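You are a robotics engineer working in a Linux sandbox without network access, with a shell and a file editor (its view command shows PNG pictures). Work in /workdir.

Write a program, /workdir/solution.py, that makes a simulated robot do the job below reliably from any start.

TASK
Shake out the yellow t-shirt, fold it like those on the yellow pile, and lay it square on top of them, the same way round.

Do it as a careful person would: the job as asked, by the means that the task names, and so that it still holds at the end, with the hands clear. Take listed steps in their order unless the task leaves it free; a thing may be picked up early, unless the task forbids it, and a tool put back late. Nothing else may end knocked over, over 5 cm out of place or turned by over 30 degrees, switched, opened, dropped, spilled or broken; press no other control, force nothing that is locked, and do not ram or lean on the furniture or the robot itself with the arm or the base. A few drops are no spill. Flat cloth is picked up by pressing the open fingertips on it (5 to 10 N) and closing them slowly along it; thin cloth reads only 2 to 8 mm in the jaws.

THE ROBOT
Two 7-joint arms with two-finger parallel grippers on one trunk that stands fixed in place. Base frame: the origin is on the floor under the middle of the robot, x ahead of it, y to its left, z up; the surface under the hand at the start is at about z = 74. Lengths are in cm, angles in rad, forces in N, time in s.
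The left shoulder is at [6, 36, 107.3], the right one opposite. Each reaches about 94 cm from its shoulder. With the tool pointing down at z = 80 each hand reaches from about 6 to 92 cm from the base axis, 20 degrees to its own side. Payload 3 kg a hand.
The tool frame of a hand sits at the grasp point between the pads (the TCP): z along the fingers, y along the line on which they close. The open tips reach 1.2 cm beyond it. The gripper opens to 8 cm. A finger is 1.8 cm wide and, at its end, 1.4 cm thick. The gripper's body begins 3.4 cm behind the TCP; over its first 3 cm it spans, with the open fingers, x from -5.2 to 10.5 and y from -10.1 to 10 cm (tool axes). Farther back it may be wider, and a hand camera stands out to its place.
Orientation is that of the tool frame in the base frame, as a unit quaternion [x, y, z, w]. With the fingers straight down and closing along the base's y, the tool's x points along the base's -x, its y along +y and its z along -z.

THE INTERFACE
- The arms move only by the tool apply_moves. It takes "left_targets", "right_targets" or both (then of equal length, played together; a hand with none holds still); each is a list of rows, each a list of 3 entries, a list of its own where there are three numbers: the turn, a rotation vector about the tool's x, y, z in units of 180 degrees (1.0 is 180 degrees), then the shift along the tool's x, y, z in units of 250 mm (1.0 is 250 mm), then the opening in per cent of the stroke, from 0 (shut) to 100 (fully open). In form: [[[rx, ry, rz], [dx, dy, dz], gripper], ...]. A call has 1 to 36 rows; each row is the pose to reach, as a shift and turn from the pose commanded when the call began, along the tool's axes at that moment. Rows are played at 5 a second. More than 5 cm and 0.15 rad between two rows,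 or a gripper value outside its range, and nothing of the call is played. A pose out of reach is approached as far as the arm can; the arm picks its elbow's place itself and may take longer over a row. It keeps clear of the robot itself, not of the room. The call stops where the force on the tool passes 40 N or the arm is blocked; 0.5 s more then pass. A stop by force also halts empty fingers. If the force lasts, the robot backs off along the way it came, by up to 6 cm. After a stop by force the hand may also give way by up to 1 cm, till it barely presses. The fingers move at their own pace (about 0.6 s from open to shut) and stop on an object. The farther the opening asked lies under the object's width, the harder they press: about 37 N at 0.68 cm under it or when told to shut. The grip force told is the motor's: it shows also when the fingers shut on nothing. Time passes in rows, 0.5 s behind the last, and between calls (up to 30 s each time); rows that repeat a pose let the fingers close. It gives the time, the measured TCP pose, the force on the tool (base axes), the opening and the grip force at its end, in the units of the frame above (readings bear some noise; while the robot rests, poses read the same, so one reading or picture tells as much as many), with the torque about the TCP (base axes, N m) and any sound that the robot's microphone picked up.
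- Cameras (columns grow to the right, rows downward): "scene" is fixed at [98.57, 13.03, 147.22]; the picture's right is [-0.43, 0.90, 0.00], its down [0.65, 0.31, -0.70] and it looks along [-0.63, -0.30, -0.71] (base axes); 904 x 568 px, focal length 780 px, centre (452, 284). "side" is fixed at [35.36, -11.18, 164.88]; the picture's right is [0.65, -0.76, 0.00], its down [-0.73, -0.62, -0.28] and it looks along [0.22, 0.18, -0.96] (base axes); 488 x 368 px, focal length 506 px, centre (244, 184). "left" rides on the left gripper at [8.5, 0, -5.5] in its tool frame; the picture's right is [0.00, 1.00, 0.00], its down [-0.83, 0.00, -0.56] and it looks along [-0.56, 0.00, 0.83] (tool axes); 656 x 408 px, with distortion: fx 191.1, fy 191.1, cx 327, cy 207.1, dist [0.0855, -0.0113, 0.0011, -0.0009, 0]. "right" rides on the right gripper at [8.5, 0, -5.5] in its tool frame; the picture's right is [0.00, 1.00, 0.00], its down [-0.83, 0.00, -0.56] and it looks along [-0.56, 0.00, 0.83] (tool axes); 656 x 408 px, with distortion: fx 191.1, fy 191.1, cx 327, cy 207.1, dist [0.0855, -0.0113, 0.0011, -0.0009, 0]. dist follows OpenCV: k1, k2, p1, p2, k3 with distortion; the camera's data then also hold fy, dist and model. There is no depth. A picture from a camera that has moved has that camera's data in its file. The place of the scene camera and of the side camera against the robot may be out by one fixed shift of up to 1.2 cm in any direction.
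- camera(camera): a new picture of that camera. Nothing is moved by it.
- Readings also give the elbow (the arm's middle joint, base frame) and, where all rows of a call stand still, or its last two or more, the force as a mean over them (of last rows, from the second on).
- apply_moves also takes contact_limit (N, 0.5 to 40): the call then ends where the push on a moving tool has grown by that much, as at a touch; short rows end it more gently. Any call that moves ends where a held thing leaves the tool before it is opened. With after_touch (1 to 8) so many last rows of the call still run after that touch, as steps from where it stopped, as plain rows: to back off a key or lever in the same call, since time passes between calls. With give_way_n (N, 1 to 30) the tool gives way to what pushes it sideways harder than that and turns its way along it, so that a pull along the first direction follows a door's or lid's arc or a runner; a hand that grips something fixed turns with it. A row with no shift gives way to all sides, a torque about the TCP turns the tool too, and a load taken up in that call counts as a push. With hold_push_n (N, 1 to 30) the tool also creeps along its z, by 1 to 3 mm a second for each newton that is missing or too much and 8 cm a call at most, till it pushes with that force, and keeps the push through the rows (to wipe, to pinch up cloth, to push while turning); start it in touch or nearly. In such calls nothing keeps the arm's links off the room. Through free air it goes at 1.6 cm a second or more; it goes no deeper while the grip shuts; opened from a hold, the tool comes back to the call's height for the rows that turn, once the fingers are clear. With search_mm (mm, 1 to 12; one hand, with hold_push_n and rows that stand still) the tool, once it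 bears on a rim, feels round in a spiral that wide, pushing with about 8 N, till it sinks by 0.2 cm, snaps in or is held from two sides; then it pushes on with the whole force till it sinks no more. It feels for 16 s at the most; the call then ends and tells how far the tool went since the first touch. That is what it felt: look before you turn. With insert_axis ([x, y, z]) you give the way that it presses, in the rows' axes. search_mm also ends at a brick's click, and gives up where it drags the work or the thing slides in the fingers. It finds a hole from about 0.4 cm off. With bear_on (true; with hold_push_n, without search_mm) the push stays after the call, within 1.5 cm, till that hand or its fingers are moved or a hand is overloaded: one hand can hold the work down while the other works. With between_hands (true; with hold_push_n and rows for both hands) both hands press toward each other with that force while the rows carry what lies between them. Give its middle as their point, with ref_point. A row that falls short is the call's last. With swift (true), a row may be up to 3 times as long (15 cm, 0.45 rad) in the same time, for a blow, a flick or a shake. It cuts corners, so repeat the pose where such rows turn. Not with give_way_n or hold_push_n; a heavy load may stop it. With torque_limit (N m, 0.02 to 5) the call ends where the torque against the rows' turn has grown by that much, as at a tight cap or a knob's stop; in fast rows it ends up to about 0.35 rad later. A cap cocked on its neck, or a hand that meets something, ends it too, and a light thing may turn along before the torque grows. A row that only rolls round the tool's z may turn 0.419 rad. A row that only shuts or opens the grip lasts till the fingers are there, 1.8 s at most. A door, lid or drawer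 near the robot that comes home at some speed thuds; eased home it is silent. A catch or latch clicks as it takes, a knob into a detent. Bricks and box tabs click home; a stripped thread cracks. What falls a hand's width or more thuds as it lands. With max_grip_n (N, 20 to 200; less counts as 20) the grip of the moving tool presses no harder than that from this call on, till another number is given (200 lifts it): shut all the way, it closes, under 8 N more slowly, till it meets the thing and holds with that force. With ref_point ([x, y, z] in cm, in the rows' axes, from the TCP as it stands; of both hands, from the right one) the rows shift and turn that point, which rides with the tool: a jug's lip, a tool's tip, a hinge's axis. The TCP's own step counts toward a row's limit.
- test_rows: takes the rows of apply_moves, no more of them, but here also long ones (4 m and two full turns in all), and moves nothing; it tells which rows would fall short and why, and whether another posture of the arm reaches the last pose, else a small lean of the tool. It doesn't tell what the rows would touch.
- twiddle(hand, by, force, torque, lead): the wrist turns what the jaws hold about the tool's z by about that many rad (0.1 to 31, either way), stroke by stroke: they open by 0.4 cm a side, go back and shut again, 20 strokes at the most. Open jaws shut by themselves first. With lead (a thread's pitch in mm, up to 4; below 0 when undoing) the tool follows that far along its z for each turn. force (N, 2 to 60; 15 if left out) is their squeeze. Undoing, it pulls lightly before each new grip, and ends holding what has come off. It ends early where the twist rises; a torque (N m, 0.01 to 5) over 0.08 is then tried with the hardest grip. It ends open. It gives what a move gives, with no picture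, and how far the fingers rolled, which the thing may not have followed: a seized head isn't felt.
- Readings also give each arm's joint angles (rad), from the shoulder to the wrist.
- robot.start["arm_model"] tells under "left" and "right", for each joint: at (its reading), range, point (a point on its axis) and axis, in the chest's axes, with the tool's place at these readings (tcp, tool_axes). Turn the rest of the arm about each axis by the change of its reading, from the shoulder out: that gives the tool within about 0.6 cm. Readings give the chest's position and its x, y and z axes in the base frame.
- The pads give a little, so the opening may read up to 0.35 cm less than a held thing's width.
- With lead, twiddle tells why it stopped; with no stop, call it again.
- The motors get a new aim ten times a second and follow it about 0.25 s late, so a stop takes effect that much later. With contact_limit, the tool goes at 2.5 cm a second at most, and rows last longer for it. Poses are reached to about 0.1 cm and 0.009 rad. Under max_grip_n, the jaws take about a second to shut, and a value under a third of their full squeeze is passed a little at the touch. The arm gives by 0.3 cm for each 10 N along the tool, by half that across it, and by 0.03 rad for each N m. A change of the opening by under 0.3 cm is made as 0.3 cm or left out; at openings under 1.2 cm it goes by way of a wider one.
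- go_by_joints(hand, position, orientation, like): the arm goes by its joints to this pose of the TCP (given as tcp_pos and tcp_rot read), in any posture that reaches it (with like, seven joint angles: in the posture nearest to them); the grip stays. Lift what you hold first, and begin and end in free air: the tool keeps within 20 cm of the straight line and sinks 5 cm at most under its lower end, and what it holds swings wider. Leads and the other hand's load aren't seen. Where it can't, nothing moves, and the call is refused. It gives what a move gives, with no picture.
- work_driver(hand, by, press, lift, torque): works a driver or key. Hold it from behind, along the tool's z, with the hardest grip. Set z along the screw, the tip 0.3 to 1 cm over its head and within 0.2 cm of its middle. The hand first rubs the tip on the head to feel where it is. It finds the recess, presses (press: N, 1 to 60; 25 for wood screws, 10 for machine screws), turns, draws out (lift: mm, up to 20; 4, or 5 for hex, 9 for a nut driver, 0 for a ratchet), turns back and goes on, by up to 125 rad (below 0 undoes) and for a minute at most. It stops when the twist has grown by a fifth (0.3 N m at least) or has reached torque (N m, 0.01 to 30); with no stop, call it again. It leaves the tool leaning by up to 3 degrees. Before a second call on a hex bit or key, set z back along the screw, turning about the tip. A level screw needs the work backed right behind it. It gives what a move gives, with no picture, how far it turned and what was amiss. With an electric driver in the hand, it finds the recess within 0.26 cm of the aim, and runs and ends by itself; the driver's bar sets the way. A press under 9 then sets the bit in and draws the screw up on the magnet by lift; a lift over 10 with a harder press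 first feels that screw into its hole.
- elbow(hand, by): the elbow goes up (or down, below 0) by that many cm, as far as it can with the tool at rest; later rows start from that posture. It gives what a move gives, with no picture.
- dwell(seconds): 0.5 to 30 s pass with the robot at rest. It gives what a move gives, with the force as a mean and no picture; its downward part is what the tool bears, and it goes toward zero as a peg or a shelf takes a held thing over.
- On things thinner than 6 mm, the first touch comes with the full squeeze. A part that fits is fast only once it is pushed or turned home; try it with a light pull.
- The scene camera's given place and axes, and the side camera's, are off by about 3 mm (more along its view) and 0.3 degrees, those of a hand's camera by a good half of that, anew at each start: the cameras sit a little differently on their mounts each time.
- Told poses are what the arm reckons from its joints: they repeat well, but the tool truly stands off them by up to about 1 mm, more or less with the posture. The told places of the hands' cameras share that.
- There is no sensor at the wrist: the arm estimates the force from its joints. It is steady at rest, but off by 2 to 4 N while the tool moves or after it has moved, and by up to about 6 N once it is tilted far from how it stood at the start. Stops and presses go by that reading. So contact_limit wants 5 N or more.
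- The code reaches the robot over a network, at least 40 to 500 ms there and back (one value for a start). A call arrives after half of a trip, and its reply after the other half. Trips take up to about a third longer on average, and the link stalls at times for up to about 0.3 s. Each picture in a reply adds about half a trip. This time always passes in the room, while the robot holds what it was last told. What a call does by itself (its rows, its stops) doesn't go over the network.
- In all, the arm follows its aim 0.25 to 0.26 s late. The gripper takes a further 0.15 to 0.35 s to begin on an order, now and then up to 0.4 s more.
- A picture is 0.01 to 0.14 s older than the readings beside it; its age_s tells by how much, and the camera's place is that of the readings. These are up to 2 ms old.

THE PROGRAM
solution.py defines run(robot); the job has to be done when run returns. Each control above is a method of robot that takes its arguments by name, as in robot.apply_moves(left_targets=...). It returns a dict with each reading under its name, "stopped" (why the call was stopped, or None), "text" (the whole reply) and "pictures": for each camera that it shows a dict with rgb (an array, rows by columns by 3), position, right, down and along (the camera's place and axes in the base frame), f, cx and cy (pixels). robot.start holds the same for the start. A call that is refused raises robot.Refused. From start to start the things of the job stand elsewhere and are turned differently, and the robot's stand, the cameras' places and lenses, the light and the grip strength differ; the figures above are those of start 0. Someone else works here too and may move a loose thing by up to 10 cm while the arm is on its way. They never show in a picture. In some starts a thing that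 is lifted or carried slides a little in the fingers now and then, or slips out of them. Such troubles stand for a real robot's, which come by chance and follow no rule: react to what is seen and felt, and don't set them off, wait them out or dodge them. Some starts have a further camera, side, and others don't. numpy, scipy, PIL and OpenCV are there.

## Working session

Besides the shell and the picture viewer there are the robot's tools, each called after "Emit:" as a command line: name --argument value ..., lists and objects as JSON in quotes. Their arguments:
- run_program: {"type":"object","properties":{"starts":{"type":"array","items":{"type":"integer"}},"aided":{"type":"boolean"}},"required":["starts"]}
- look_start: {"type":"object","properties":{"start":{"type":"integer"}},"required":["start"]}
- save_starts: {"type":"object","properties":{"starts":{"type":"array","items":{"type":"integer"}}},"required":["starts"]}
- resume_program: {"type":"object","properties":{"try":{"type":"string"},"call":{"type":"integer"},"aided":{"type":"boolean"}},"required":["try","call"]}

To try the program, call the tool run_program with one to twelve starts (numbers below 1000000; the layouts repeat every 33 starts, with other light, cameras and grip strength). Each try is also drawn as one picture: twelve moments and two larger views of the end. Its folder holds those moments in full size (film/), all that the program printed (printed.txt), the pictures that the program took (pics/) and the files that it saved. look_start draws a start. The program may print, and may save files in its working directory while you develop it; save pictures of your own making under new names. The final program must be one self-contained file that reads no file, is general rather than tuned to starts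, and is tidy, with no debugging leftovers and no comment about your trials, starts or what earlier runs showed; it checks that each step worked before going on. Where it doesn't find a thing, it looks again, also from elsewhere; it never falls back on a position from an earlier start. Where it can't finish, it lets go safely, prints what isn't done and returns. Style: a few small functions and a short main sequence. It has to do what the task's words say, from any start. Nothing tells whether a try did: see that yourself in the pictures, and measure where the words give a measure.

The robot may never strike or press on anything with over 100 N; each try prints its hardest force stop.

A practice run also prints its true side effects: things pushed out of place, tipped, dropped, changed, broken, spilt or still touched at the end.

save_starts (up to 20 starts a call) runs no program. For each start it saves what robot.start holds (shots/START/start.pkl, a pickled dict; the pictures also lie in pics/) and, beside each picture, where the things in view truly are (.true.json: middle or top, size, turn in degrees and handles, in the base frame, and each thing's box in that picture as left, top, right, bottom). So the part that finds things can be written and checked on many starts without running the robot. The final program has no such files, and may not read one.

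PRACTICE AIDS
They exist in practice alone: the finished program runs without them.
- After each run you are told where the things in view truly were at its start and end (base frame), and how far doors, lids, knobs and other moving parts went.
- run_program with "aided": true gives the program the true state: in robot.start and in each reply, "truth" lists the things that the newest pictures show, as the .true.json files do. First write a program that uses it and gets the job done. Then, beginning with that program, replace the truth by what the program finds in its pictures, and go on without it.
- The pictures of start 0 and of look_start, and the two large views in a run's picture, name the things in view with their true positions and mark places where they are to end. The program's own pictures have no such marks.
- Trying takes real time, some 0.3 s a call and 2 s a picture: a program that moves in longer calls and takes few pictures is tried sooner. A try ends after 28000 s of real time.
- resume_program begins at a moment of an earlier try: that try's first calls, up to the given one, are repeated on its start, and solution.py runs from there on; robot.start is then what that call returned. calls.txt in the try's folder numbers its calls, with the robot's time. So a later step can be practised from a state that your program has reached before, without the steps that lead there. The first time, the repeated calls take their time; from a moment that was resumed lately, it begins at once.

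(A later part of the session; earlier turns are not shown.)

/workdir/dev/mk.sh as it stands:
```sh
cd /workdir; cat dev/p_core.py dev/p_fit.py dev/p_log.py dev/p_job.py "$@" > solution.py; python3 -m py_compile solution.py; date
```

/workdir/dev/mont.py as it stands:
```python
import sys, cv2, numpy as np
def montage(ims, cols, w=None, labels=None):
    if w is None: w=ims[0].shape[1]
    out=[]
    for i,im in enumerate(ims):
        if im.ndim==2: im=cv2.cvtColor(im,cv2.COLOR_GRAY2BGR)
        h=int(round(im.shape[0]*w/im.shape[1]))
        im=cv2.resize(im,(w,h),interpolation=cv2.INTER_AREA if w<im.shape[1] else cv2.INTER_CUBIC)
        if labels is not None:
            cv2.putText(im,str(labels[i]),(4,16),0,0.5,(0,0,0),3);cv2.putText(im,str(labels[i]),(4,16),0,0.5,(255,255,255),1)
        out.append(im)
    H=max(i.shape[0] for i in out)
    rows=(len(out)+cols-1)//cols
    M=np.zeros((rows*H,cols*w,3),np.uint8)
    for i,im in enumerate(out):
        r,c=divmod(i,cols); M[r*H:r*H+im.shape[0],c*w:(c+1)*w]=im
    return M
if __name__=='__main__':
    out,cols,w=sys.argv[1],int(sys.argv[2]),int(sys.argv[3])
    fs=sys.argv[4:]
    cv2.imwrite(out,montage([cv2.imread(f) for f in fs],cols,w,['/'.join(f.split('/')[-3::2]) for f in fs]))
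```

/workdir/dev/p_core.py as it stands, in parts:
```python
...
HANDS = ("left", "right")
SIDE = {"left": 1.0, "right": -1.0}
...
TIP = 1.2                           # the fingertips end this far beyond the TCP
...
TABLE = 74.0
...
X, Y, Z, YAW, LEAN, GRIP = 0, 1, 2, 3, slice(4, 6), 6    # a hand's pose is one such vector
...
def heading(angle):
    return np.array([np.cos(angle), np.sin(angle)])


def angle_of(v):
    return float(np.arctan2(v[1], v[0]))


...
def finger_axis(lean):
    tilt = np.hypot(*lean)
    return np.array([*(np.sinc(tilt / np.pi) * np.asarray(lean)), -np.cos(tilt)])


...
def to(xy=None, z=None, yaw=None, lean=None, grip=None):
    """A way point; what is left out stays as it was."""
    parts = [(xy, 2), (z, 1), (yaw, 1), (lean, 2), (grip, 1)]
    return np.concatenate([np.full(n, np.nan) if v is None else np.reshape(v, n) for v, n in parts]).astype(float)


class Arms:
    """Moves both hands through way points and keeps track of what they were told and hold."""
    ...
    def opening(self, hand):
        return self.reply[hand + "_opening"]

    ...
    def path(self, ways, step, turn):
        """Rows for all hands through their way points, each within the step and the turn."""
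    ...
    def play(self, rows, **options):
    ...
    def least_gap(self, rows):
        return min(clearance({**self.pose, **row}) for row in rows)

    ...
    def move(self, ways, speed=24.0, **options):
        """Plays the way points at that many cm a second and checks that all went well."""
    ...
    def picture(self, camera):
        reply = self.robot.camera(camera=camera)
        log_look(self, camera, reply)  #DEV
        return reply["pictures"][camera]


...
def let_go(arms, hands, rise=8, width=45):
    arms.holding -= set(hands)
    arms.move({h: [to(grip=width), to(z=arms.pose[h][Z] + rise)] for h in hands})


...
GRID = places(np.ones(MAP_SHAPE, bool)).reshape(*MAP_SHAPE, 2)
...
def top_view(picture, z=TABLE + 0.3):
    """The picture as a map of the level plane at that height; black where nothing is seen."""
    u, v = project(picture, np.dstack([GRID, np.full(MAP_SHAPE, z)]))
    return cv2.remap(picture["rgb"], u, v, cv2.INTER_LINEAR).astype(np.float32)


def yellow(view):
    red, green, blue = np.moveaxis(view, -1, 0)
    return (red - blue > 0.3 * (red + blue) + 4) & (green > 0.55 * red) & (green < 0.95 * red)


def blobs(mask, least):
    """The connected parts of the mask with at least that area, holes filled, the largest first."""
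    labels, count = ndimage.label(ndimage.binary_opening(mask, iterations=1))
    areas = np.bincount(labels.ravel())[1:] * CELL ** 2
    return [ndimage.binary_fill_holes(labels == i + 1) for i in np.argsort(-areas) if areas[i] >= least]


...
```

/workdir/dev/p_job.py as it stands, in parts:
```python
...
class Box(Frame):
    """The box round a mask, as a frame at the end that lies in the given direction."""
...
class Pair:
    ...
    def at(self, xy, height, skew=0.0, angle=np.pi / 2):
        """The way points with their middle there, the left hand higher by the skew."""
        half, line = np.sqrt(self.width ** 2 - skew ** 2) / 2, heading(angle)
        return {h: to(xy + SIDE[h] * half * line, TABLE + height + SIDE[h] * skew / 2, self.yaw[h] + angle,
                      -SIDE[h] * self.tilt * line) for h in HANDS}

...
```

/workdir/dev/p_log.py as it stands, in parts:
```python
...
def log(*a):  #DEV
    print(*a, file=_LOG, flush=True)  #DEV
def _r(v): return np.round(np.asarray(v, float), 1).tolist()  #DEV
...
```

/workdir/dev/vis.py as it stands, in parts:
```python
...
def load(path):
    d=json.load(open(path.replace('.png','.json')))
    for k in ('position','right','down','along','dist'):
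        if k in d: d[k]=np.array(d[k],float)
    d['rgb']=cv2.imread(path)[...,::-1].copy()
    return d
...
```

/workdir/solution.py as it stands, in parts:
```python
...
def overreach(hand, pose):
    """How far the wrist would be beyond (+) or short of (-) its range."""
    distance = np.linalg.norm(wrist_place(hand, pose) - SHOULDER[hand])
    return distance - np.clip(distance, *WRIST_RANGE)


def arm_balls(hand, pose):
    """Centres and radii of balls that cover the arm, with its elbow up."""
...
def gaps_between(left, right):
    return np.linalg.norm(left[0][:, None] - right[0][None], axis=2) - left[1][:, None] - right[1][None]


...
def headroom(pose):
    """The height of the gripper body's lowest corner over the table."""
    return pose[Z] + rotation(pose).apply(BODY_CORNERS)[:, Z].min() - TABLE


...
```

```bash
cd /workdir; for s in 0 15 24 25 3; do echo "== $s"; grep -n -B3 -m1 "^strip" runs/025_start$s/log.txt | cut -c1-130; done; sed -n 44,56p runs/025_start24/calls.txt | cut -c1-150; cat dev/g3.py; cat dev/g2.py | head -40
```

```text
== 0
62-[54] t=149.1 w=1609 n=4 g14 swift l:[53.0, 24.5, 115.7] y0.00 L-0.20,0.00 F[-1.1, 1.2, 2.0] o7.99 q[0.4, -0.2, 0.0, 0.2] r:[53.
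63-[55] look left own [[58.0, 30.1, 74.2], [49.6, 29.7, 74.2], [59.8, -6.1, 74.1], [47.3, -8.7, 74.9]] neck [54.6, -17.8, 74.2] op
64-[56] look right own [[58.0, 30.1, 74.2], [49.6, 29.7, 74.2], [59.8, -6.1, 74.1], [47.3, -8.7, 74.9]] neck [54.6, -17.8, 74.2] o
65:strip [52.8, -17.2] 1.57 [20.3, 46.6] 0.944 431 [-1.5, 13.3]
== 15
62-[54] t=128.8 w=1388 n=4 g14 swift l:[53.0, 25.9, 115.6] y0.00 L-0.20,0.00 F[0.6, 0.1, -1.0] o7.98 q[0.4, -0.2, 0.0, 0.2] r:[53.
63-[55] look left own [[56.9, 31.9, 74.2], [49.5, 32.1, 74.2], [58.6, -2.6, 74.1], [48.8, -5.3, 74.9]] neck [54.2, -15.6, 74.2] op
64-[56] look right own [[56.9, 31.9, 74.2], [49.5, 32.1, 74.2], [58.6, -2.6, 74.1], [48.8, -5.3, 74.9]] neck [54.2, -15.6, 74.2] o
65:strip [53.6, -15.4] 1.57 [20.1, 47.1] 0.972 487 [-1.5, 14.2]
== 24
62-[54] t=131.3 w=1583 n=4 g14 swift l:[53.1, 35.7, 115.7] y0.00 L-0.20,0.00 F[-0.3, 0.4, 0.8] o7.96 q[0.2, -0.2, -0.0, 0.0] r:[53
63-[55] look left own [[56.6, 40.8, 74.2], [48.0, 41.7, 74.2], [59.2, 6.1, 74.1], [48.9, 3.0, 75.1]] neck [53.5, -6.2, 74.2] open 
64-[56] look right own [[56.6, 40.8, 74.2], [48.0, 41.7, 74.2], [59.2, 6.1, 74.1], [48.9, 3.0, 75.1]] neck [53.5, -6.2, 74.2] open
65:strip [53.5, -6.0] 1.58 [20.3, 47.2] 0.957 510 [-1.1, 14.1]
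== 25
62-[54] t=131.2 w=1499 n=4 g14 swift l:[55.0, 25.8, 115.6] y0.00 L-0.20,0.00 F[0.0, 0.3, 1.3] o7.95 q[0.6, -0.4, 0.0, 0.2] r:[55.3
63-[55] look left own [[60.5, 32.8, 74.2], [52.6, 32.0, 74.2], [61.8, -5.2, 74.1], [50.0, -5.0, 74.5]] neck [57.1, -15.0, 74.2] op
64-[56] look right own [[60.5, 32.8, 74.2], [52.6, 32.0, 74.2], [61.8, -5.2, 74.1], [50.0, -5.0, 74.5]] neck [57.1, -15.0, 74.2] o
65:strip [55.6, -15.4] 1.58 [20.0, 47.3] 0.959 462 [-0.6, 13.8]
== 3
62-[54] t=116.7 w=1412 n=4 g14 swift l:[53.0, 20.4, 115.7] y0.00 L-0.20,0.00 F[-1.1, 0.9, 0.4] o8.0 q[0.5, -0.2, 0.0, 0.3] r:[52.9
63-[55] look left own [[57.0, 26.8, 74.2], [50.5, 26.3, 74.1], [60.6, -9.7, 74.1], [47.2, -11.8, 75.0]] neck [54.4, -21.2, 74.2] o
64-[56] look right own [[57.0, 26.8, 74.2], [50.5, 26.3, 74.1], [60.6, -9.7, 74.1], [47.2, -11.8, 75.0]] neck [54.4, -21.2, 74.2] 
65:strip [53.7, -21.3] 1.58 [19.2, 47.6] 0.971 418 [-1.1, 14.1]
44 103.7 s camera
45 103.9 s camera
46 106.8 s apply_moves
47 108.0 s apply_moves
48 112.4 s apply_moves
49 115.6 s apply_moves
50 118.9 s apply_moves
51 123.9 s apply_moves
52 127.5 s apply_moves
53 129.2 s apply_moves
54 131.3 s apply_moves
55 131.4 s camera
56 131.6 s camera


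WRIST_RANGE = (25.0, 71.2)


def push_pile(arms, site, frame, width, length, distance):
    """Slides the pile that far to its left (right, below 0) with both open fingertips low on its side."""
    way = -np.sign(distance) * frame.sideways
    touch = frame.at((0, length / 2)) - (width / 2 + 2) * way
    end = touch + abs(distance) * way
    arms.move({"right": [to(touch - 2.5 * way, TABLE + 16, wrap(angle_of(way) - np.pi), 0.35 * way, 100)]}, speed=50)
    arms.move({"right": [to(z=TABLE + 1.75)]})
    for spot in np.linspace(touch, end, 8):
        try:
            arms.move({"right": [to(spot, TABLE + 1.75)]}, speed=5)
        except Setback as e:
            log(arms.reply["text"][:600]); arms.picture("right")
    arms.picture("scene")  #DEV
    arms.move({"right": [to(end - 3 * way), to(z=TABLE + 16)]})
    site.pile = site.pile + abs(distance) * way


def run(robot):
    arms = Arms(robot)
    site = Site.__new__(Site); site.pile = np.array([61, -48.3]); site.edge = 36; site.near = 37; site.y = 1.5
    try:
        view = top_view(robot.start["pictures"]["right"], TABLE + 0.8)
        strip, width, length = box_of(site.cloth_in(view), heading(-np.pi / 2))
        log("strip", _r(strip.neck), _r([width, length]))
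        arms.move({"left": [site.aside("left")]}, speed=50)
        push_pile(arms, site, Frame((72.6, -48.3), np.pi), 20.4, 22.7, 14.5)
        pile, w, l, height = measure_pile(arms, site)
        log("pile box", _r(pile.neck), round(pile.angle, 3), _r([w, l]))
        pair = lift_middle(arms, strip, 21.0, length)
        lay_on_pile(pair, pile, l, height)
        check_stack(arms, site, pile, w, l, height)
        push_pile(arms, site, pile, w, l, -14.5)
        check_stack(arms, site, Frame(pile.neck - [0, 14.5], pile.angle), w, l, height)
    except Setback as e:
        log("SETBACK", e); print("SETBACK", e)


def slide_stack(arms, site, height, shift):
    """Presses the open fingertips on the stack and slides it over the table."""
    z = TABLE + height + TIP
    arms.move({"right": [to(site.pile, z + 10, 0.0, (0, 0), 100)]}, speed=50)
    arms.move({"right": [to(z=z + 1)]})
    arms.play([{"right": arms.pose["right"]}] * 5, hold_push_n=8)
    arms.play(arms.path({"right": [to(site.pile + shift)]}, 1.5, 0.1), hold_push_n=8)
    arms.move({"right": [to(z=z + 10)]})
    site.pile = site.pile + shift


def run(robot):
    arms = Arms(robot)
    site = Site.__new__(Site); site.pile = np.array([61, -48.3]); site.edge = 36; site.near = 37; site.y = 1.5
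    try:
        view = top_view(robot.start["pictures"]["right"], TABLE + 0.8)
        strip, width, length = box_of(site.cloth_in(view), heading(-np.pi / 2))
        shift = np.array([-8.4, 9.5])
        slide_stack(arms, site, 3.6, shift)
        pile, w, l, height = measure_pile(arms, site)
        log("pile box", _r(pile.neck), round(pile.angle, 3), _r([w, l]))
        pair = lift_middle(arms, strip, 21.0, length)
        lay_on_pile(pair, pile, l, height)
        check_stack(arms, site, pile, w, l, height)
        slide_stack(arms, site, height + 2.5, -shift)
        check_stack(arms, site, Frame(pile.neck - shift, pile.angle), w, l, height)
    except Setback as e:
        log("SETBACK", e); print("SETBACK", e)
```

```bash
cd /workdir; cat > dev/h1.py <<'E'


def mid_poses(strip, down, inset, tilt):
    line, poses = -strip.sideways, {}
    for hand in HANDS:
        spot = strip.at((0, down)) + SIDE[hand] * (strip.width / 2 - inset) * line
        lean = -SIDE[hand] * tilt * line
        poses[hand] = np.r_[np.r_[spot, TABLE] - TIP * finger_axis(lean), angle_of(line) - np.pi * (hand == "left"), lean, 0]
    return poses


def pinch2(arms, poses, width, push, rows, height=1.3, hold=6):
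    above = {h: pose + [0, 0, 6, 0, 0, 0, width] for h, pose in poses.items()}
    way = {h: [pose] for h, pose in above.items()}
    if arms.least_gap(arms.path(way, 10, 0.42)) < 2:
        way = {h: [pose + [0, 15 * SIDE[h], 6, 0, 0, 0, 0], pose] for h, pose in above.items()}
    arms.move(way, speed=50)
    arms.move({h: [to(z=poses[h][Z] + height + 1.5), to(z=poses[h][Z] + height)] for h in poses})
    grips = [width] * hold + list(np.linspace(width, 0, rows + 1)[1:])
    stopped = arms.play([{h: np.r_[arms.pose[h][:GRIP], g] for h in poses} for g in grips], hold_push_n=push)
    if stopped:
        arms.play([{h: np.r_[arms.pose[h][:GRIP], 0] for h in poses}])


def strip_at_start(robot):
    view = top_view(robot.start["pictures"]["right"], TABLE + 0.8)
    found = [Box(b, heading(-np.pi / 2)) for b in blobs(yellow(view) & (GRID[..., X] < 100) & (abs(GRID[..., Y]) < 70), 600)]
    return max(found, key=lambda b: b.length)


def run(robot):
    arms = Arms(robot)
    strip = strip_at_start(robot)
    log("strip", _r(strip.neck), _r([strip.width, strip.length]))
    variants = [dict(width=75, push=10, rows=15), dict(width=75, push=20, rows=5), dict(width=75, push=5, rows=5)]
    k = int(abs(strip.neck[1])) % 3
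    for i, down in enumerate((42, 32.5, 23)):
        v = variants[(i + k) % 3]
        pinch2(arms, mid_poses(strip, down, 4.3, 0.36), **v)
        arms.move({h: [to(z=arms.pose[h][Z] + 2)] for h in HANDS})
        log("RESULT", down, v, arms.opening("left"), arms.opening("right"))
        if i == 2: arms.picture("scene"); arms.picture("left"); arms.picture("right")
        else: let_go(arms, HANDS, rise=3, width=75)
E
sh dev/mk.sh dev/h1.py
```

```text
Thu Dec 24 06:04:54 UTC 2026
```

Emit:
resume_program --try "025_start24" --call 56 --aided true

```text
start 24: the program ran to its end; ended at 179 s after 19 calls; force stops 0; side effects: party tee is still touched; picture: runs/026_start24/film.png
truly, at the start (base frame, cm): yellow t-shirt middle [64.1, 21.4, 77.0], its own corners (two of the hem, then the upper outer ends) [[56.1, 20.5, 74.2], [64.1, 18.4, 74.5], [66.1, 13.0, 74.1], [55.7, 27.7, 74.1]], the middle of its top edge [74.2, 22.7, 74.9], 18% lying open; folded yellow t-shirt middle [61.0, -23.3, 77.1], turned -89.0 degrees; folded yellow t-shirt middle [61.8, -22.8, 75.0], turned -91.0 degrees; potted nerve plant middle [44.0, 66.5, 77.3], turned -90.0 degrees
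truly, at the end (base frame, cm): yellow t-shirt middle [52.8, 20.3, 75.2], its own corners (two of the hem, then the upper outer ends) [[56.7, 39.6, 74.2], [48.6, 43.1, 74.2], [58.2, 12.7, 74.1], [47.3, 11.2, 74.6]], the middle of its top edge [50.8, 2.0, 74.2], 43% lying open; folded yellow t-shirt middle [61.8, -22.8, 75.0], turned -91.0 degrees; folded yellow t-shirt middle [61.0, -23.3, 77.1], turned -89.0 degrees
```

Emit:
resume_program --try "025_start3" --call 56 --aided true

```text
start 3: the program ran to its end; ended at 169 s after 19 calls; force stops 0; side effects: party tee is still touched; picture: runs/027_start3/film.png
truly, at the start (base frame, cm): yellow t-shirt middle [66.5, -9.5, 77.0], its own corners (two of the hem, then the upper outer ends) [[59.3, -6.0, 74.2], [64.9, -12.1, 74.5], [63.7, -17.6, 74.1], [62.8, 0.3, 74.1]], the middle of its top edge [75.8, -13.8, 74.9], 18% lying open; potted nerve plant middle [44.0, 41.5, 77.3], turned -90.0 degrees; folded yellow t-shirt middle [61.0, -48.3, 77.1], turned -89.0 degrees; folded yellow t-shirt middle [61.9, -47.8, 75.0], turned -91.0 degrees; glasshouse roof middle [54.0, 49.0, 77.3], turned -90.0 degrees; potted moss middle [44.0, 49.0, 76.5], turned -90.0 degrees; eaves frame middle [68.0, 49.0, 74.5], turned -90.0 degrees
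truly, at the end (base frame, cm): yellow t-shirt middle [53.7, 4.6, 75.1], its own corners (two of the hem, then the upper outer ends) [[57.4, 26.3, 74.2], [50.2, 27.2, 74.2], [59.9, -3.4, 74.1], [46.4, -4.8, 74.7]], the middle of its top edge [53.0, -14.2, 74.2], 42% lying open
```

```bash
cd /workdir; ls -ld --time-style=full-iso runs/026* runs/027*; cat runs/026*/log.txt runs/027*/log.txt | cut -c1-250
```

```text
drwxr-xr-x 4 agent agent 4096 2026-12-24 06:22:57.382268159 +0000 runs/026_start24
drwxr-xr-x 4 agent agent 4096 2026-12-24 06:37:39.146300387 +0000 runs/027_start3
strip [53.3, -6.5] [20.5, 48.2]
[1] t=134.9 w=741 n=8 g4 swift l:[59.0, 35.6, 81.2] y-3.13 L-0.43,-0.01 F[0.6, -1.9, -0.7] o5.97 q[0.0, 0.0, 0.0, -3.1] r:[46.7, 35.4, 81.1] y0.01 L0.53,0.01 F[1.9, -1.0, -1.2] o5.97 q[1.0, 0.2, -0.8, 1.6] 
[2] t=136.9 w=749 n=3 g4 l:[59.0, 35.6, 76.5] y-3.13 L-0.44,-0.07 F[1.9, 0.7, 0.0] o5.97 q[-0.0, 0.0, 0.1, -3.2] r:[46.7, 35.4, 76.5] y0.01 L0.44,0.15 F[0.1, -0.9, 2.6] o5.97 q[1.0, 0.2, -0.8, 1.6] 
[3] t=149.5 w=824 n=21 g4 hold_push_n l:[58.6, 35.6, 75.9] y-3.12 L-0.44,-0.07 F[2.6, -0.6, 9.9] o0.51 q[-0.0, 0.0, 0.1, -3.2] r:[47.2, 35.7, 76.0] y0.01 L0.45,0.15 F[1.9, -1.9, 11.7] o0.2 q[1.0, 0.2, -0.8, 1.6] 
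[4] t=150.5 w=832 n=1 g4 l:[58.5, 35.5, 77.4] y-3.12 L-0.45,-0.08 F[1.1, -2.2, 0.6] o0.51 q[-0.1, 0.0, 0.0, -3.2] r:[47.3, 35.6, 77.2] y0.01 L0.49,0.16 F[1.6, -0.9, -1.0] o0.2 q[1.0, 0.2, -0.8, 1.6] 
RESULT 42 {'width': 75, 'push': 10, 'rows': 15} 0.51 0.2
[5] t=152.4 w=840 n=2 g4 l:[58.5, 35.6, 80.4] y-3.12 L-0.46,-0.08 F[0.7, -2.2, 0.3] o5.97 q[-0.1, 0.0, 0.0, -3.2] r:[47.3, 35.6, 80.2] y0.01 L0.51,0.17 F[1.8, -1.1, 0.4] o5.97 q[1.0, 0.2, -0.8, 1.6] 
[6] t=153.5 w=842 n=1 g4 swift l:[59.2, 26.0, 80.6] y-3.13 L-0.42,-0.03 F[3.1, 0.4, 0.0] o5.97 q[0.1, 0.1, 0.0, -3.0] r:[46.7, 25.8, 80.3] y0.01 L0.50,0.05 F[2.0, -2.4, -0.5] o5.97 q[1.0, 0.1, -0.9, 1.7] 
[7] t=154.5 w=845 n=2 g4 l:[59.2, 26.1, 76.0] y-3.13 L-0.44,-0.04 F[1.0, -2.3, 3.7] o5.97 q[0.1, 0.1, 0.1, -3.0] r:[46.7, 26.0, 76.1] y0.01 L0.44,0.07 F[1.3, -1.6, 9.2] o5.97 q[0.9, 0.1, -0.9, 1.7] 
[8] t=158.8 w=873 n=11 g4 hold_push_n l:[59.2, 26.2, 76.0] y-3.13 L-0.43,-0.03 F[2.2, 0.0, 4.1] o2.3 q[0.1, 0.1, 0.0, -3.0] r:[47.1, 26.2, 76.1] y0.01 L0.44,0.06 F[0.5, 0.1, 2.7] o2.26 q[0.9, 0.1, -0.9, 1.7] STOP stopped in row 9 (left hand): the hel
[9] t=164.4 w=919 n=1 g3 l:[59.3, 26.1, 76.0] y-3.13 L-0.43,-0.03 F[1.6, 0.0, 4.3] o0.7 q[0.1, 0.1, 0.0, -3.0] r:[47.1, 26.2, 76.1] y0.01 L0.44,0.06 F[0.5, 0.8, 3.7] o0.51 q[0.9, 0.1, -0.9, 1.7] 
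[10] t=165.4 w=926 n=1 g4 l:[59.2, 26.2, 77.8] y-3.13 L-0.45,-0.03 F[1.7, -0.6, 0.5] o0.7 q[0.1, 0.1, 0.0, -3.0] r:[47.2, 26.0, 77.9] y0.01 L0.48,0.07 F[1.9, -0.2, -0.7] o0.51 q[0.9, 0.1, -0.9, 1.7] 
RESULT 32.5 {'width': 75, 'push': 20, 'rows': 5} 0.7 0.51
[11] t=168.0 w=935 n=2 g4 l:[59.2, 26.2, 80.7] y-3.13 L-0.46,-0.04 F[1.0, 0.2, 1.5] o6.01 q[0.1, 0.1, 0.0, -3.0] r:[47.1, 26.1, 80.9] y0.01 L0.50,0.08 F[1.3, -1.1, -1.1] o5.97 q[0.9, 0.1, -0.9, 1.7] 
[12] t=169.6 w=936 n=1 g4 swift l:[59.4, 16.8, 80.9] y-3.13 L-0.40,-0.03 F[2.3, -1.6, 0.3] o6.01 q[0.1, 0.2, 0.1, -2.9] r:[46.8, 16.3, 80.9] y0.01 L0.46,0.06 F[1.5, -0.6, -0.2] o5.97 q[0.9, 0.0, -1.0, 1.8] 
[13] t=171.5 w=945 n=2 g4 l:[59.3, 16.6, 76.2] y-3.13 L-0.40,-0.03 F[0.8, 1.0, 0.3] o6.01 q[0.2, 0.1, 0.1, -2.9] r:[46.7, 16.3, 76.3] y0.01 L0.44,0.06 F[1.4, -1.1, 0.0] o5.97 q[0.9, -0.0, -1.0, 1.8] 
[14] t=176.3 w=975 n=11 g4 hold_push_n l:[59.2, 16.6, 76.0] y-3.13 L-0.41,-0.04 F[1.8, -0.7, 3.0] o1.21 q[0.2, 0.2, 0.1, -2.9] r:[47.0, 16.4, 76.1] y0.02 L0.44,0.06 F[1.3, -1.6, 2.4] o1.05 q[0.9, -0.0, -1.0, 1.8] STOP stopped in row 10 (left hand): t
[15] t=177.5 w=983 n=1 g4 l:[59.2, 16.6, 76.0] y-3.13 L-0.41,-0.04 F[1.1, -0.6, 3.8] o0.74 q[0.2, 0.2, 0.1, -2.9] r:[47.0, 16.4, 76.1] y0.02 L0.44,0.06 F[1.8, -1.2, 3.0] o0.51 q[0.9, -0.0, -1.0, 1.8] 
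[16] t=178.5 w=991 n=1 g4 l:[59.1, 16.6, 77.9] y-3.13 L-0.41,-0.04 F[-0.5, 1.4, -0.7] o0.74 q[0.2, 0.2, 0.1, -2.9] r:[47.0, 16.4, 78.0] y0.02 L0.45,0.07 F[1.6, -1.1, -1.0] o0.51 q[0.9, 0.0, -1.0, 1.8] 
RESULT 23 {'width': 75, 'push': 5, 'rows': 5} 0.74 0.51
[17] look scene own [[56.7, 39.6, 74.2], [48.6, 43.1, 74.2], [58.2, 12.7, 74.1], [47.3, 11.2, 74.6]] neck [50.8, 2.0, 74.2] open 0.43 top 79.1{} PILE[([61.8, -22.8], -91.0), ([61.0, -23.3], -89.0)]
[18] look left own [[56.7, 39.6, 74.2], [48.6, 43.1, 74.2], [58.2, 12.7, 74.1], [47.3, 11.2, 74.6]] neck [50.8, 2.0, 74.2] open 0.43 top 79.1{} PILE[([61.8, -22.8], -91.0), ([61.0, -23.3], -89.0)]
[19] look right own [[56.7, 39.6, 74.2], [48.6, 43.1, 74.2], [58.2, 12.7, 74.1], [47.3, 11.2, 74.6]] neck [50.8, 2.0, 74.2] open 0.43 top 79.1{} PILE[([61.8, -22.8], -91.0), ([61.0, -23.3], -89.0)]
strip [53.9, -21.5] [19.3, 47.7]
[1] t=120.1 w=517 n=8 g4 swift l:[58.9, 20.7, 81.1] y-3.13 L-0.42,-0.04 F[-1.5, 0.0, 0.8] o5.98 q[0.1, 0.1, 0.1, -2.9] r:[47.5, 20.4, 81.2] y0.02 L0.50,0.08 F[0.1, 1.1, -0.8] o5.92 q[0.6, 0.4, -1.2, 1.9] 
[2] t=121.3 w=519 n=2 g4 l:[58.9, 20.7, 76.5] y-3.13 L-0.43,-0.05 F[-1.0, 2.3, 1.7] o5.98 q[0.1, 0.1, 0.1, -2.9] r:[47.6, 20.6, 76.5] y0.02 L0.44,0.09 F[-0.4, 0.7, -0.3] o5.92 q[0.6, 0.4, -1.3, 1.9] 
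[3] t=133.9 w=575 n=21 g4 hold_push_n l:[58.6, 20.7, 75.9] y-3.13 L-0.43,-0.04 F[-1.6, 1.7, 4.2] o0.77 q[0.1, 0.1, 0.1, -2.9] r:[48.2, 20.7, 75.9] y0.01 L0.45,0.09 F[0.2, 2.9, 3.5] o0.54 q[0.6, 0.4, -1.2, 1.9] STOP stopped in row 20 (right hand): the
[4] t=134.9 w=581 n=1 g3 l:[58.6, 20.7, 75.9] y-3.13 L-0.43,-0.04 F[-1.5, 1.7, 3.5] o0.58 q[0.1, 0.1, 0.1, -2.9] r:[48.1, 20.7, 75.9] y0.01 L0.45,0.09 F[1.5, 3.1, 3.5] o0.32 q[0.6, 0.4, -1.2, 1.9] 
[5] t=135.9 w=586 n=1 g4 l:[58.6, 20.7, 77.8] y-3.13 L-0.44,-0.05 F[-2.0, 0.2, 0.9] o0.58 q[0.1, 0.1, 0.1, -2.9] r:[48.1, 20.7, 77.8] y0.01 L0.48,0.11 F[0.9, 3.4, -0.3] o0.32 q[0.6, 0.3, -1.3, 1.9] 
RESULT 42 {'width': 75, 'push': 10, 'rows': 15} 0.58 0.32
[6] t=137.8 w=591 n=2 g4 l:[58.6, 20.7, 80.8] y-3.13 L-0.45,-0.06 F[-1.6, 0.7, 1.1] o5.98 q[0.1, 0.2, 0.1, -2.9] r:[48.1, 20.7, 80.8] y0.01 L0.49,0.12 F[1.4, 0.9, -1.1] o5.98 q[0.6, 0.4, -1.2, 1.9] 
[7] t=139.6 w=592 n=1 g4 swift l:[59.2, 11.0, 81.1] y-3.13 L-0.40,-0.04 F[0.7, 2.0, -0.7] o5.98 q[0.2, 0.2, 0.1, -2.8] r:[47.6, 11.0, 81.0] y0.02 L0.45,0.07 F[0.9, 2.0, -1.3] o5.98 q[0.5, 0.3, -1.3, 1.9] 
[8] t=141.4 w=596 n=2 g4 l:[59.2, 11.2, 76.4] y-3.13 L-0.40,-0.04 F[-1.0, 1.3, 1.5] o5.98 q[0.2, 0.2, 0.1, -2.8] r:[47.6, 11.0, 76.4] y0.02 L0.44,0.07 F[1.0, 0.3, 0.4] o5.98 q[0.6, 0.3, -1.4, 2.0] 
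[9] t=145.7 w=615 n=11 g4 hold_push_n l:[59.0, 11.2, 75.9] y-3.12 L-0.38,-0.03 F[-1.8, 0.5, 6.2] o2.27 q[0.2, 0.2, 0.1, -2.8] r:[48.4, 11.1, 76.0] y0.02 L0.45,0.06 F[1.2, 1.4, 2.0] o2.3 q[0.6, 0.3, -1.4, 2.0] STOP stopped in row 9 (left hand): the he
[10] t=151.3 w=640 n=1 g3 l:[58.9, 11.1, 75.9] y-3.12 L-0.38,-0.03 F[-1.1, -0.4, 3.7] o0.64 q[0.2, 0.2, 0.1, -2.8] r:[48.4, 11.2, 76.0] y0.02 L0.45,0.06 F[-0.1, 3.4, 3.3] o0.61 q[0.6, 0.3, -1.4, 2.0] 
[11] t=152.6 w=647 n=1 g4 l:[58.9, 11.2, 77.8] y-3.12 L-0.40,-0.04 F[-0.9, 0.5, 2.0] o0.64 q[0.2, 0.2, 0.1, -2.8] r:[48.3, 11.0, 77.8] y0.02 L0.47,0.07 F[3.4, 3.1, -0.9] o0.51 q[0.6, 0.3, -1.4, 2.0] 
RESULT 32.5 {'width': 75, 'push': 20, 'rows': 5} 0.64 0.51
[12] t=154.6 w=653 n=2 g4 l:[58.9, 11.2, 80.8] y-3.12 L-0.41,-0.04 F[-0.8, 1.4, 0.1] o5.95 q[0.2, 0.2, 0.1, -2.8] r:[48.3, 11.1, 80.8] y0.02 L0.48,0.07 F[-0.3, 1.1, -1.6] o6.02 q[0.5, 0.3, -1.3, 1.9] 
[13] t=156.3 w=654 n=1 g4 swift l:[59.3, 1.6, 81.0] y-3.13 L-0.40,-0.03 F[-0.4, 0.8, 0.7] o5.95 q[0.3, 0.2, 0.1, -2.6] r:[47.8, 1.4, 81.0] y0.02 L0.42,0.04 F[0.3, 1.5, -0.5] o6.02 q[0.4, 0.2, -1.3, 1.9] 
[14] t=157.5 w=658 n=2 g4 l:[59.3, 1.5, 76.4] y-3.13 L-0.40,-0.03 F[-2.5, 0.9, -0.5] o5.95 q[0.4, 0.2, 0.1, -2.7] r:[47.9, 1.4, 76.2] y0.02 L0.42,0.04 F[0.1, 1.3, 1.0] o6.02 q[0.5, 0.2, -1.5, 2.0] 
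[15] t=166.7 w=747 n=11 g4 hold_push_n l:[59.1, 1.4, 76.0] y-3.13 L-0.41,-0.03 F[-1.1, 1.7, 5.4] o0.67 q[0.3, 0.2, 0.1, -2.7] r:[48.0, 1.5, 75.9] y0.01 L0.42,0.03 F[-0.4, 2.9, 5.5] o0.61 q[0.5, 0.2, -1.5, 2.0] 
[16] t=168.7 w=765 n=1 g4 l:[59.0, 1.6, 77.7] y-3.13 L-0.41,-0.03 F[-1.0, 1.8, 0.0] o0.67 q[0.3, 0.2, 0.1, -2.7] r:[48.0, 1.4, 77.8] y0.01 L0.42,0.04 F[1.1, 2.5, -2.5] o0.51 q[0.5, 0.2, -1.5, 2.0] 
RESULT 23 {'width': 75, 'push': 5, 'rows': 5} 0.67 0.51
[17] look scene own [[57.4, 26.3, 74.2], [50.2, 27.2, 74.2], [59.9, -3.4, 74.1], [46.4, -4.8, 74.7]] neck [53.0, -14.2, 74.2] open 0.42 top 79.1{} PILE[]
[18] look left own [[57.4, 26.3, 74.2], [50.2, 27.2, 74.2], [59.9, -3.4, 74.1], [46.4, -4.8, 74.7]] neck [53.0, -14.2, 74.2] open 0.42 top 79.1{} PILE[]
[19] look right own [[57.4, 26.3, 74.2], [50.2, 27.2, 74.2], [59.9, -3.4, 74.1], [46.4, -4.8, 74.7]] neck [53.0, -14.2, 74.2] open 0.42 top 79.1{} PILE[]
```

```bash
cd /workdir; cat > /tmp/op2.py <<'E'
import sys,glob,re,numpy as np
for run in sys.argv[1:]:
  for d in sorted(glob.glob(f'/workdir/runs/{run}_*'),key=lambda d:int(d.split('start')[-1])):
    L=open(d+'/log.txt').read().split('\n'); tag=''
    for i,l in enumerate(L):
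        if re.match('line|strip|tail|fit',l): tag=l.split()[0]
        if 'hold_push_n' in l and ' l:' in l and ' r:' in l and tag=='strip':
            nxt=[m for m in L[i+1:i+8] if m.startswith('[') and 'look' not in m][:4]
            s=d[-12:]
            for h in 'lr':
                m=re.search(h+r':\[(.*?)\] y(\S+) L(\S+),(\S+) F',l); yaw=float(m[2]); lean=np.array([float(m[3]),float(m[4])])
                o=re.search(h+r':.*? o([\d.]+)',nxt[1])[1]
                s+=f"  {h} [{m[1]}] tilt {lean@[np.cos(yaw),np.sin(yaw)]:.2f} roll {lean@[-np.sin(yaw),np.cos(yaw)]:+.2f} o {o}"
            print(s)
E
python3 /tmp/op2.py 020 025; python3 dev/mont.py viz/a.png 2 900 runs/026_start24/c017_scene.png runs/027_start3/c017_scene.png runs/026_start24/c018_left.png runs/026_start24/c019_right.png
```

```text
s/020_start0  l [58.8, 6.4, 75.9] tilt 0.40 roll +0.04 o 0.59  r [47.2, 6.4, 75.9] tilt 0.39 roll +0.06 o 0.61
s/020_start1  l [58.9, 8.3, 75.9] tilt 0.40 roll +0.05 o 0.48  r [47.1, 8.4, 76.0] tilt 0.39 roll +0.09 o 0.51
s/020_start5  l [59.7, 12.8, 76.0] tilt 0.39 roll +0.09 o 0.5  r [48.0, 12.7, 76.0] tilt 0.39 roll +0.14 o 0.45
s/020_start6  l [59.7, 8.3, 75.9] tilt 0.39 roll +0.03 o 0.53  r [47.7, 8.0, 75.9] tilt 0.40 roll +0.07 o 0.5
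/020_start13  l [60.2, 13.4, 76.0] tilt 0.40 roll +0.06 o 0.64  r [48.2, 13.3, 76.0] tilt 0.40 roll +0.11 o 0.52
/020_start15  l [58.9, 8.1, 75.8] tilt 0.39 roll +0.03 o 0.62  r [47.2, 8.1, 75.9] tilt 0.39 roll +0.08 o 0.38
s/025_start0  l [59.0, 6.2, 75.8] tilt 0.38 roll +0.03 o 0.65  r [46.5, 6.4, 75.8] tilt 0.40 roll +0.06 o 0.4
s/025_start4  l [59.6, 22.0, 75.9] tilt 0.40 roll +0.08 o 0.48  r [47.2, 22.0, 76.0] tilt 0.40 roll +0.16 o 0.4
s/025_start7  l [59.2, 27.4, 76.0] tilt 0.39 roll +0.11 o 0.4  r [47.3, 27.5, 76.1] tilt 0.40 roll +0.20 o 0.36
/025_start10  l [60.0, 6.2, 76.0] tilt 0.39 roll +0.05 o 0.5  r [48.6, 6.0, 76.0] tilt 0.39 roll +0.08 o 0.62
/025_start12  l [60.4, 12.0, 75.9] tilt 0.40 roll +0.04 o 0.62  r [47.2, 12.0, 76.0] tilt 0.40 roll +0.07 o 0.49
/025_start15  l [59.9, 8.4, 75.8] tilt 0.39 roll +0.04 o 0.62  r [47.4, 8.4, 75.9] tilt 0.40 roll +0.08 o 0.51
/025_start17  l [72.1, 26.0, 76.0] tilt 0.40 roll +0.18 o 0.24  r [59.9, 25.6, 76.3] tilt 0.41 roll +0.31 o 0.32
/025_start19  l [59.7, 1.4, 75.9] tilt 0.37 roll +0.02 o 0.75  r [46.5, 1.4, 75.9] tilt 0.40 roll +0.03 o 0.68
/025_start24  l [59.4, 18.0, 75.9] tilt 0.39 roll +0.06 o 0.51  r [46.9, 17.8, 76.0] tilt 0.39 roll +0.11 o 0.35
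/025_start24  l [59.8, 17.8, 75.9] tilt 0.40 roll +0.04 o 0.43  r [47.4, 17.3, 76.0] tilt 0.40 roll +0.09 o 0.51
/025_start29  l [59.9, 7.4, 75.9] tilt 0.39 roll +0.04 o 0.48  r [47.5, 7.6, 75.9] tilt 0.39 roll +0.06 o 0.48
```

View /workdir/viz/a.png

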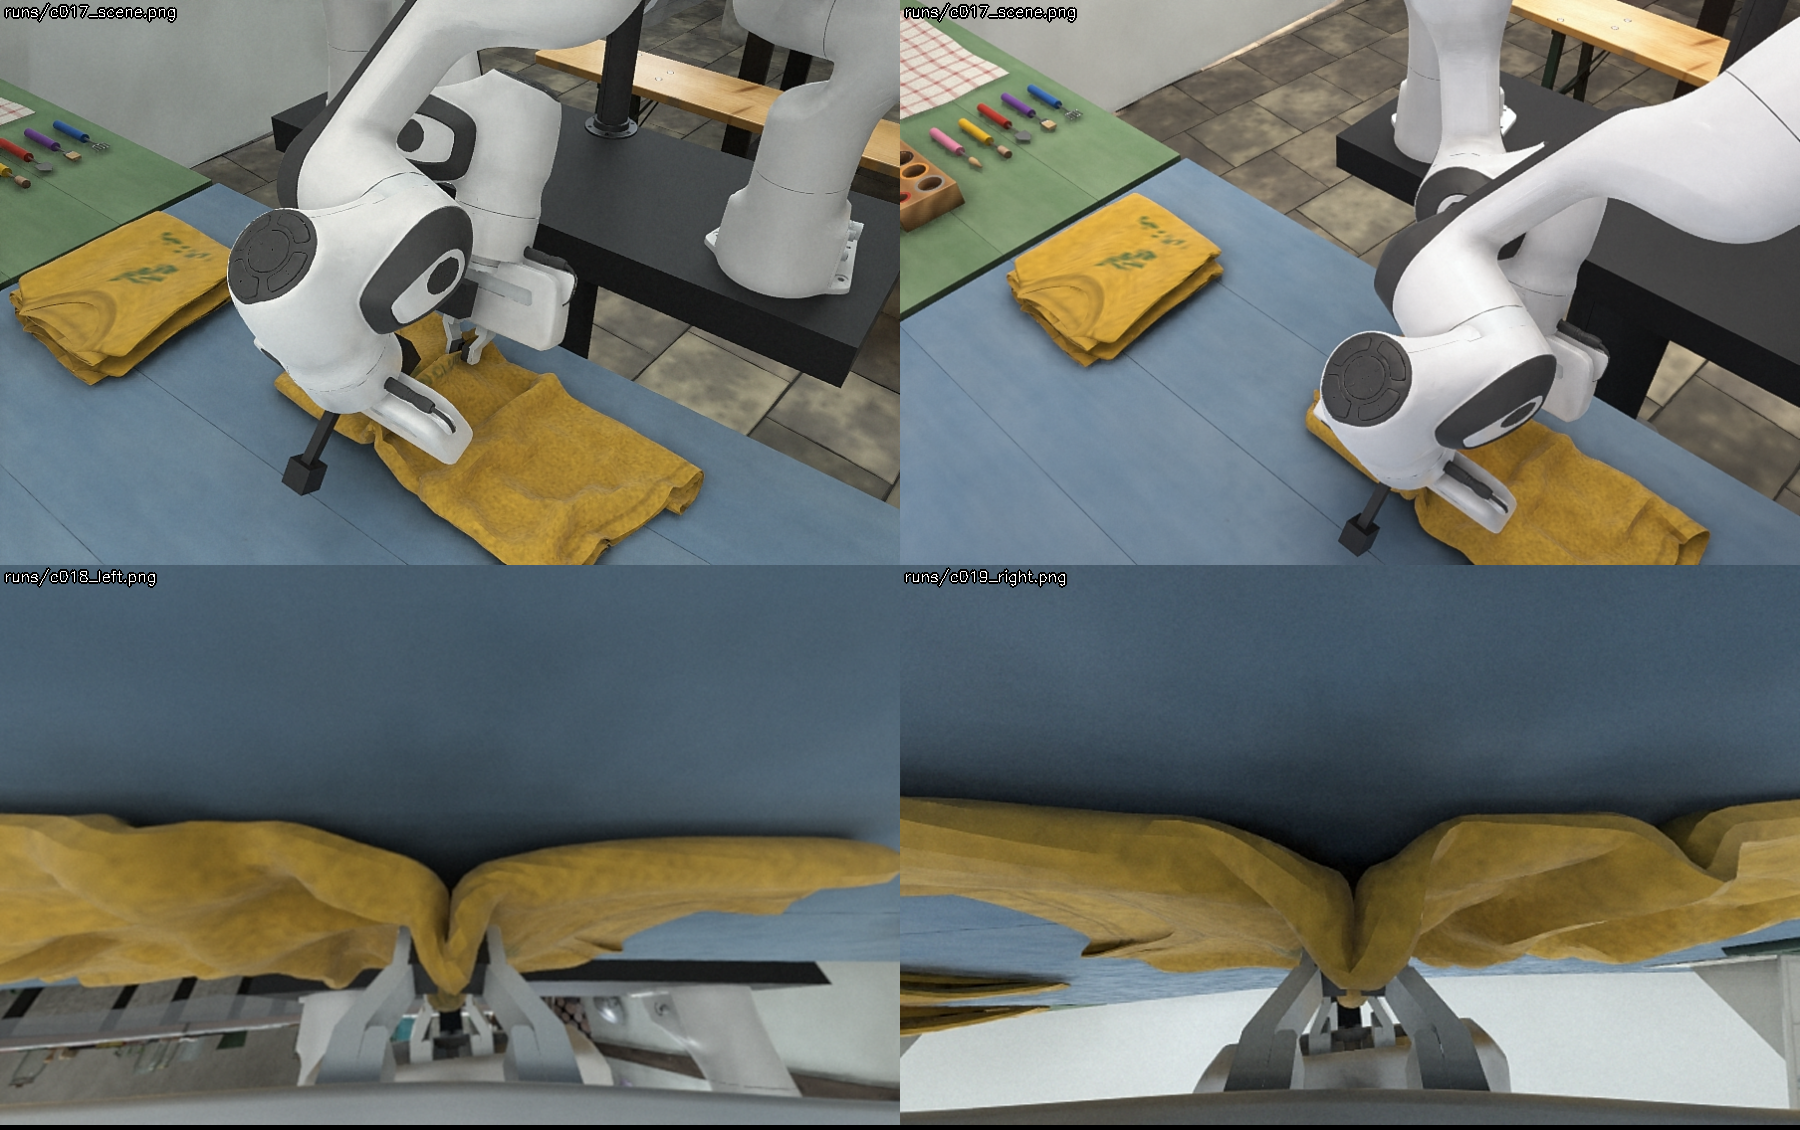

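```bash
cd /workdir; cat > /tmp/c1.py <<'E'
import sys; sys.path.insert(0,'/workdir'); import os; os.chdir('/tmp')
from solution import *
np.set_printoptions(precision=1,suppress=True,linewidth=200)
for half,tilt in ((6,0.38),(5.2,0.38),(4.5,0.38),(5.2,0.3)):
  print('half',half,'tilt',tilt)
  for x in (53.5,60,66.5):
    row=[]
    for y in (0,8,14,20,27):
        poses={}
        for h in HANDS:
            lean=-SIDE[h]*tilt*np.array([1.,0])
            poses[h]=np.r_[np.r_[x+SIDE[h]*half,y,TABLE+0.4]-TIP*finger_axis(lean),-np.pi*(h=='left'),lean,0]
        g=gaps_between(*(arm_balls(h,poses[h]) for h in HANDS))
        row.append(f"{g.min():5.1f}{np.unravel_index(g.argmin(),g.shape)} ov{overreach('right',poses['right']):.1f}".replace('np.int64',''))
    print(x,*row,'head',round(headroom(poses['right']),1))
E
python3 /tmp/c1.py; grep -h "right_elbow\|left_elbow" -r runs/017_start3/*.txt | head; python3 - <<'E'
import pickle,glob
s=pickle.load(open(glob.glob('/workdir/shots/*/start.pkl')[0],'rb'))
for h in ('left','right'):
    m=s['arm_model'][h]
    print(m)
E
```

```text
half 6 tilt 0.38
53.5   3.6((10), (7)) ov0.0   2.8((10), (7)) ov0.0   2.2((10), (7)) ov0.0   1.8((10), (7)) ov0.0   1.4((10), (7)) ov0.0 head 0.8
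60   1.3((10), (7)) ov0.0   0.5((10), (7)) ov0.0  -0.0((10), (7)) ov0.0  -0.5((10), (7)) ov0.0  -0.9((10), (7)) ov0.0 head 0.8
66.5  -1.0((10), (6)) ov0.0  -2.8((10), (6)) ov0.0  -2.9((10), (7)) ov0.0  -3.3((10), (7)) ov0.0  -3.7((10), (7)) ov0.6 head 0.8
half 5.2 tilt 0.38
53.5   2.7((9), (6)) ov0.0   2.0((10), (7)) ov0.0   1.4((10), (7)) ov0.0   1.0((10), (7)) ov0.0   0.6((10), (7)) ov0.0 head 0.8
60   0.7((10), (7)) ov0.0  -0.2((10), (7)) ov0.0  -0.8((10), (7)) ov0.0  -1.3((10), (7)) ov0.0  -1.7((10), (7)) ov0.0 head 0.8
66.5  -1.5((10), (6)) ov0.0  -3.0((10), (7)) ov0.0  -3.5((10), (7)) ov0.0  -4.0((10), (7)) ov0.0  -4.5((10), (7)) ov1.1 head 0.8
half 4.5 tilt 0.38
53.5   1.8((9), (6)) ov0.0   1.2((9), (6)) ov0.0   0.8((10), (7)) ov0.0   0.3((10), (7)) ov0.0  -0.1((10), (7)) ov0.0 head 0.8
60   0.2((10), (7)) ov0.0  -0.7((10), (7)) ov0.0  -1.3((10), (7)) ov0.0  -1.8((10), (7)) ov0.0  -2.2((10), (7)) ov0.0 head 0.8
66.5  -1.8((10), (6)) ov0.0  -3.3((10), (7)) ov0.0  -4.0((10), (7)) ov0.0  -4.5((10), (7)) ov0.0  -5.0((10), (7)) ov1.5 head 0.8
half 5.2 tilt 0.3
53.5   0.2((9), (6)) ov0.0  -0.4((9), (6)) ov0.0  -0.9((9), (7)) ov0.0  -1.4((9), (7)) ov0.0  -1.8((9), (7)) ov0.0 head 1.7
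60  -1.1((9), (6)) ov0.0  -1.9((10), (7)) ov0.0  -2.6((10), (7)) ov0.0  -3.2((10), (7)) ov0.0  -3.7((10), (7)) ov0.0 head 1.7
66.5  -2.9((9), (6)) ov0.0  -4.1((10), (7)) ov0.0  -4.9((10), (7)) ov0.0  -5.6((10), (7)) ov0.0  -6.2((10), (7)) ov1.8 head 1.7
{'at': [0.18535, -0.20316, 0.12322, 2.36981, 0.03019, 0.97442, 0.28746], 'range': [[-2.86234, 2.86234], [-1.72788, 1.72788], [-2.86234, 2.86234], [0.10472, 3.03687], [-2.86234, 2.86234], [-0.57596, 3.12414], [-3.64774, 2.07694]], 'point': [[6.0, 36.0, 0.0], [6.0, 36.0, 0.0], [-0.27, 37.18, 30.95], [7.43, 34.7, 32.6], [42.24, 24.08, 17.83], [42.24, 24.08, 17.83], [50.67, 21.58, 7.13]], 'axis': [[0.0, 0.0, -1.0], [0.1843, 0.9829, 0.0], [0.1983, -0.0372, -0.9794], [0.3012, 0.9532, 0.0248], [-0.7926, 0.2358, 0.5622], [0.2851, 0.9585, -0.0002], [0.0007, 0.0, 1.0]], 'slides': [False, False, False, False, False, False, False], 'tcp': [50.66, 21.58, -2.87], 'tool_axes': [[-1.0, 0.0017, 0.0007], [0.0017, 1.0, 0.0], [-0.0007, 0.0, -1.0]]}
{'at': [0.09111, -0.01641, 0.01449, 2.02947, 0.0, 1.13028, 0.1042], 'range': [[-2.86234, 2.86234], [-1.72788, 1.72788], [-2.86234, 2.86234], [0.10472, 3.03687], [-2.86234, 2.86234], [-0.57596, 3.12414], [-3.64774, 2.07694]], 'point': [[6.0, -36.0, 0.0], [6.0, -36.0, 0.0], [5.48, -36.05, 31.6], [13.68, -35.18, 31.73], [51.71, -31.15, 22.76], [51.71, -31.15, 22.76], [60.44, -30.23, 12.04]], 'axis': [[0.0, 0.0, 1.0], [-0.091, 0.9959, 0.0], [-0.0164, -0.0015, 0.9999], [-0.1054, 0.9944, -0.0002], [0.8988, 0.0952, -0.4279], [-0.1054, 0.9944, -0.0002], [-0.0016, -0.0004, -1.0]], 'slides': [False, False, False, False, False, False, False], 'tcp': [60.43, -30.23, 2.04], 'tool_axes': [[-1.0, -0.0014, 0.0016], [-0.0014, 1.0, -0.0004], [-0.0016, -0.0004, -1.0]]}
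```

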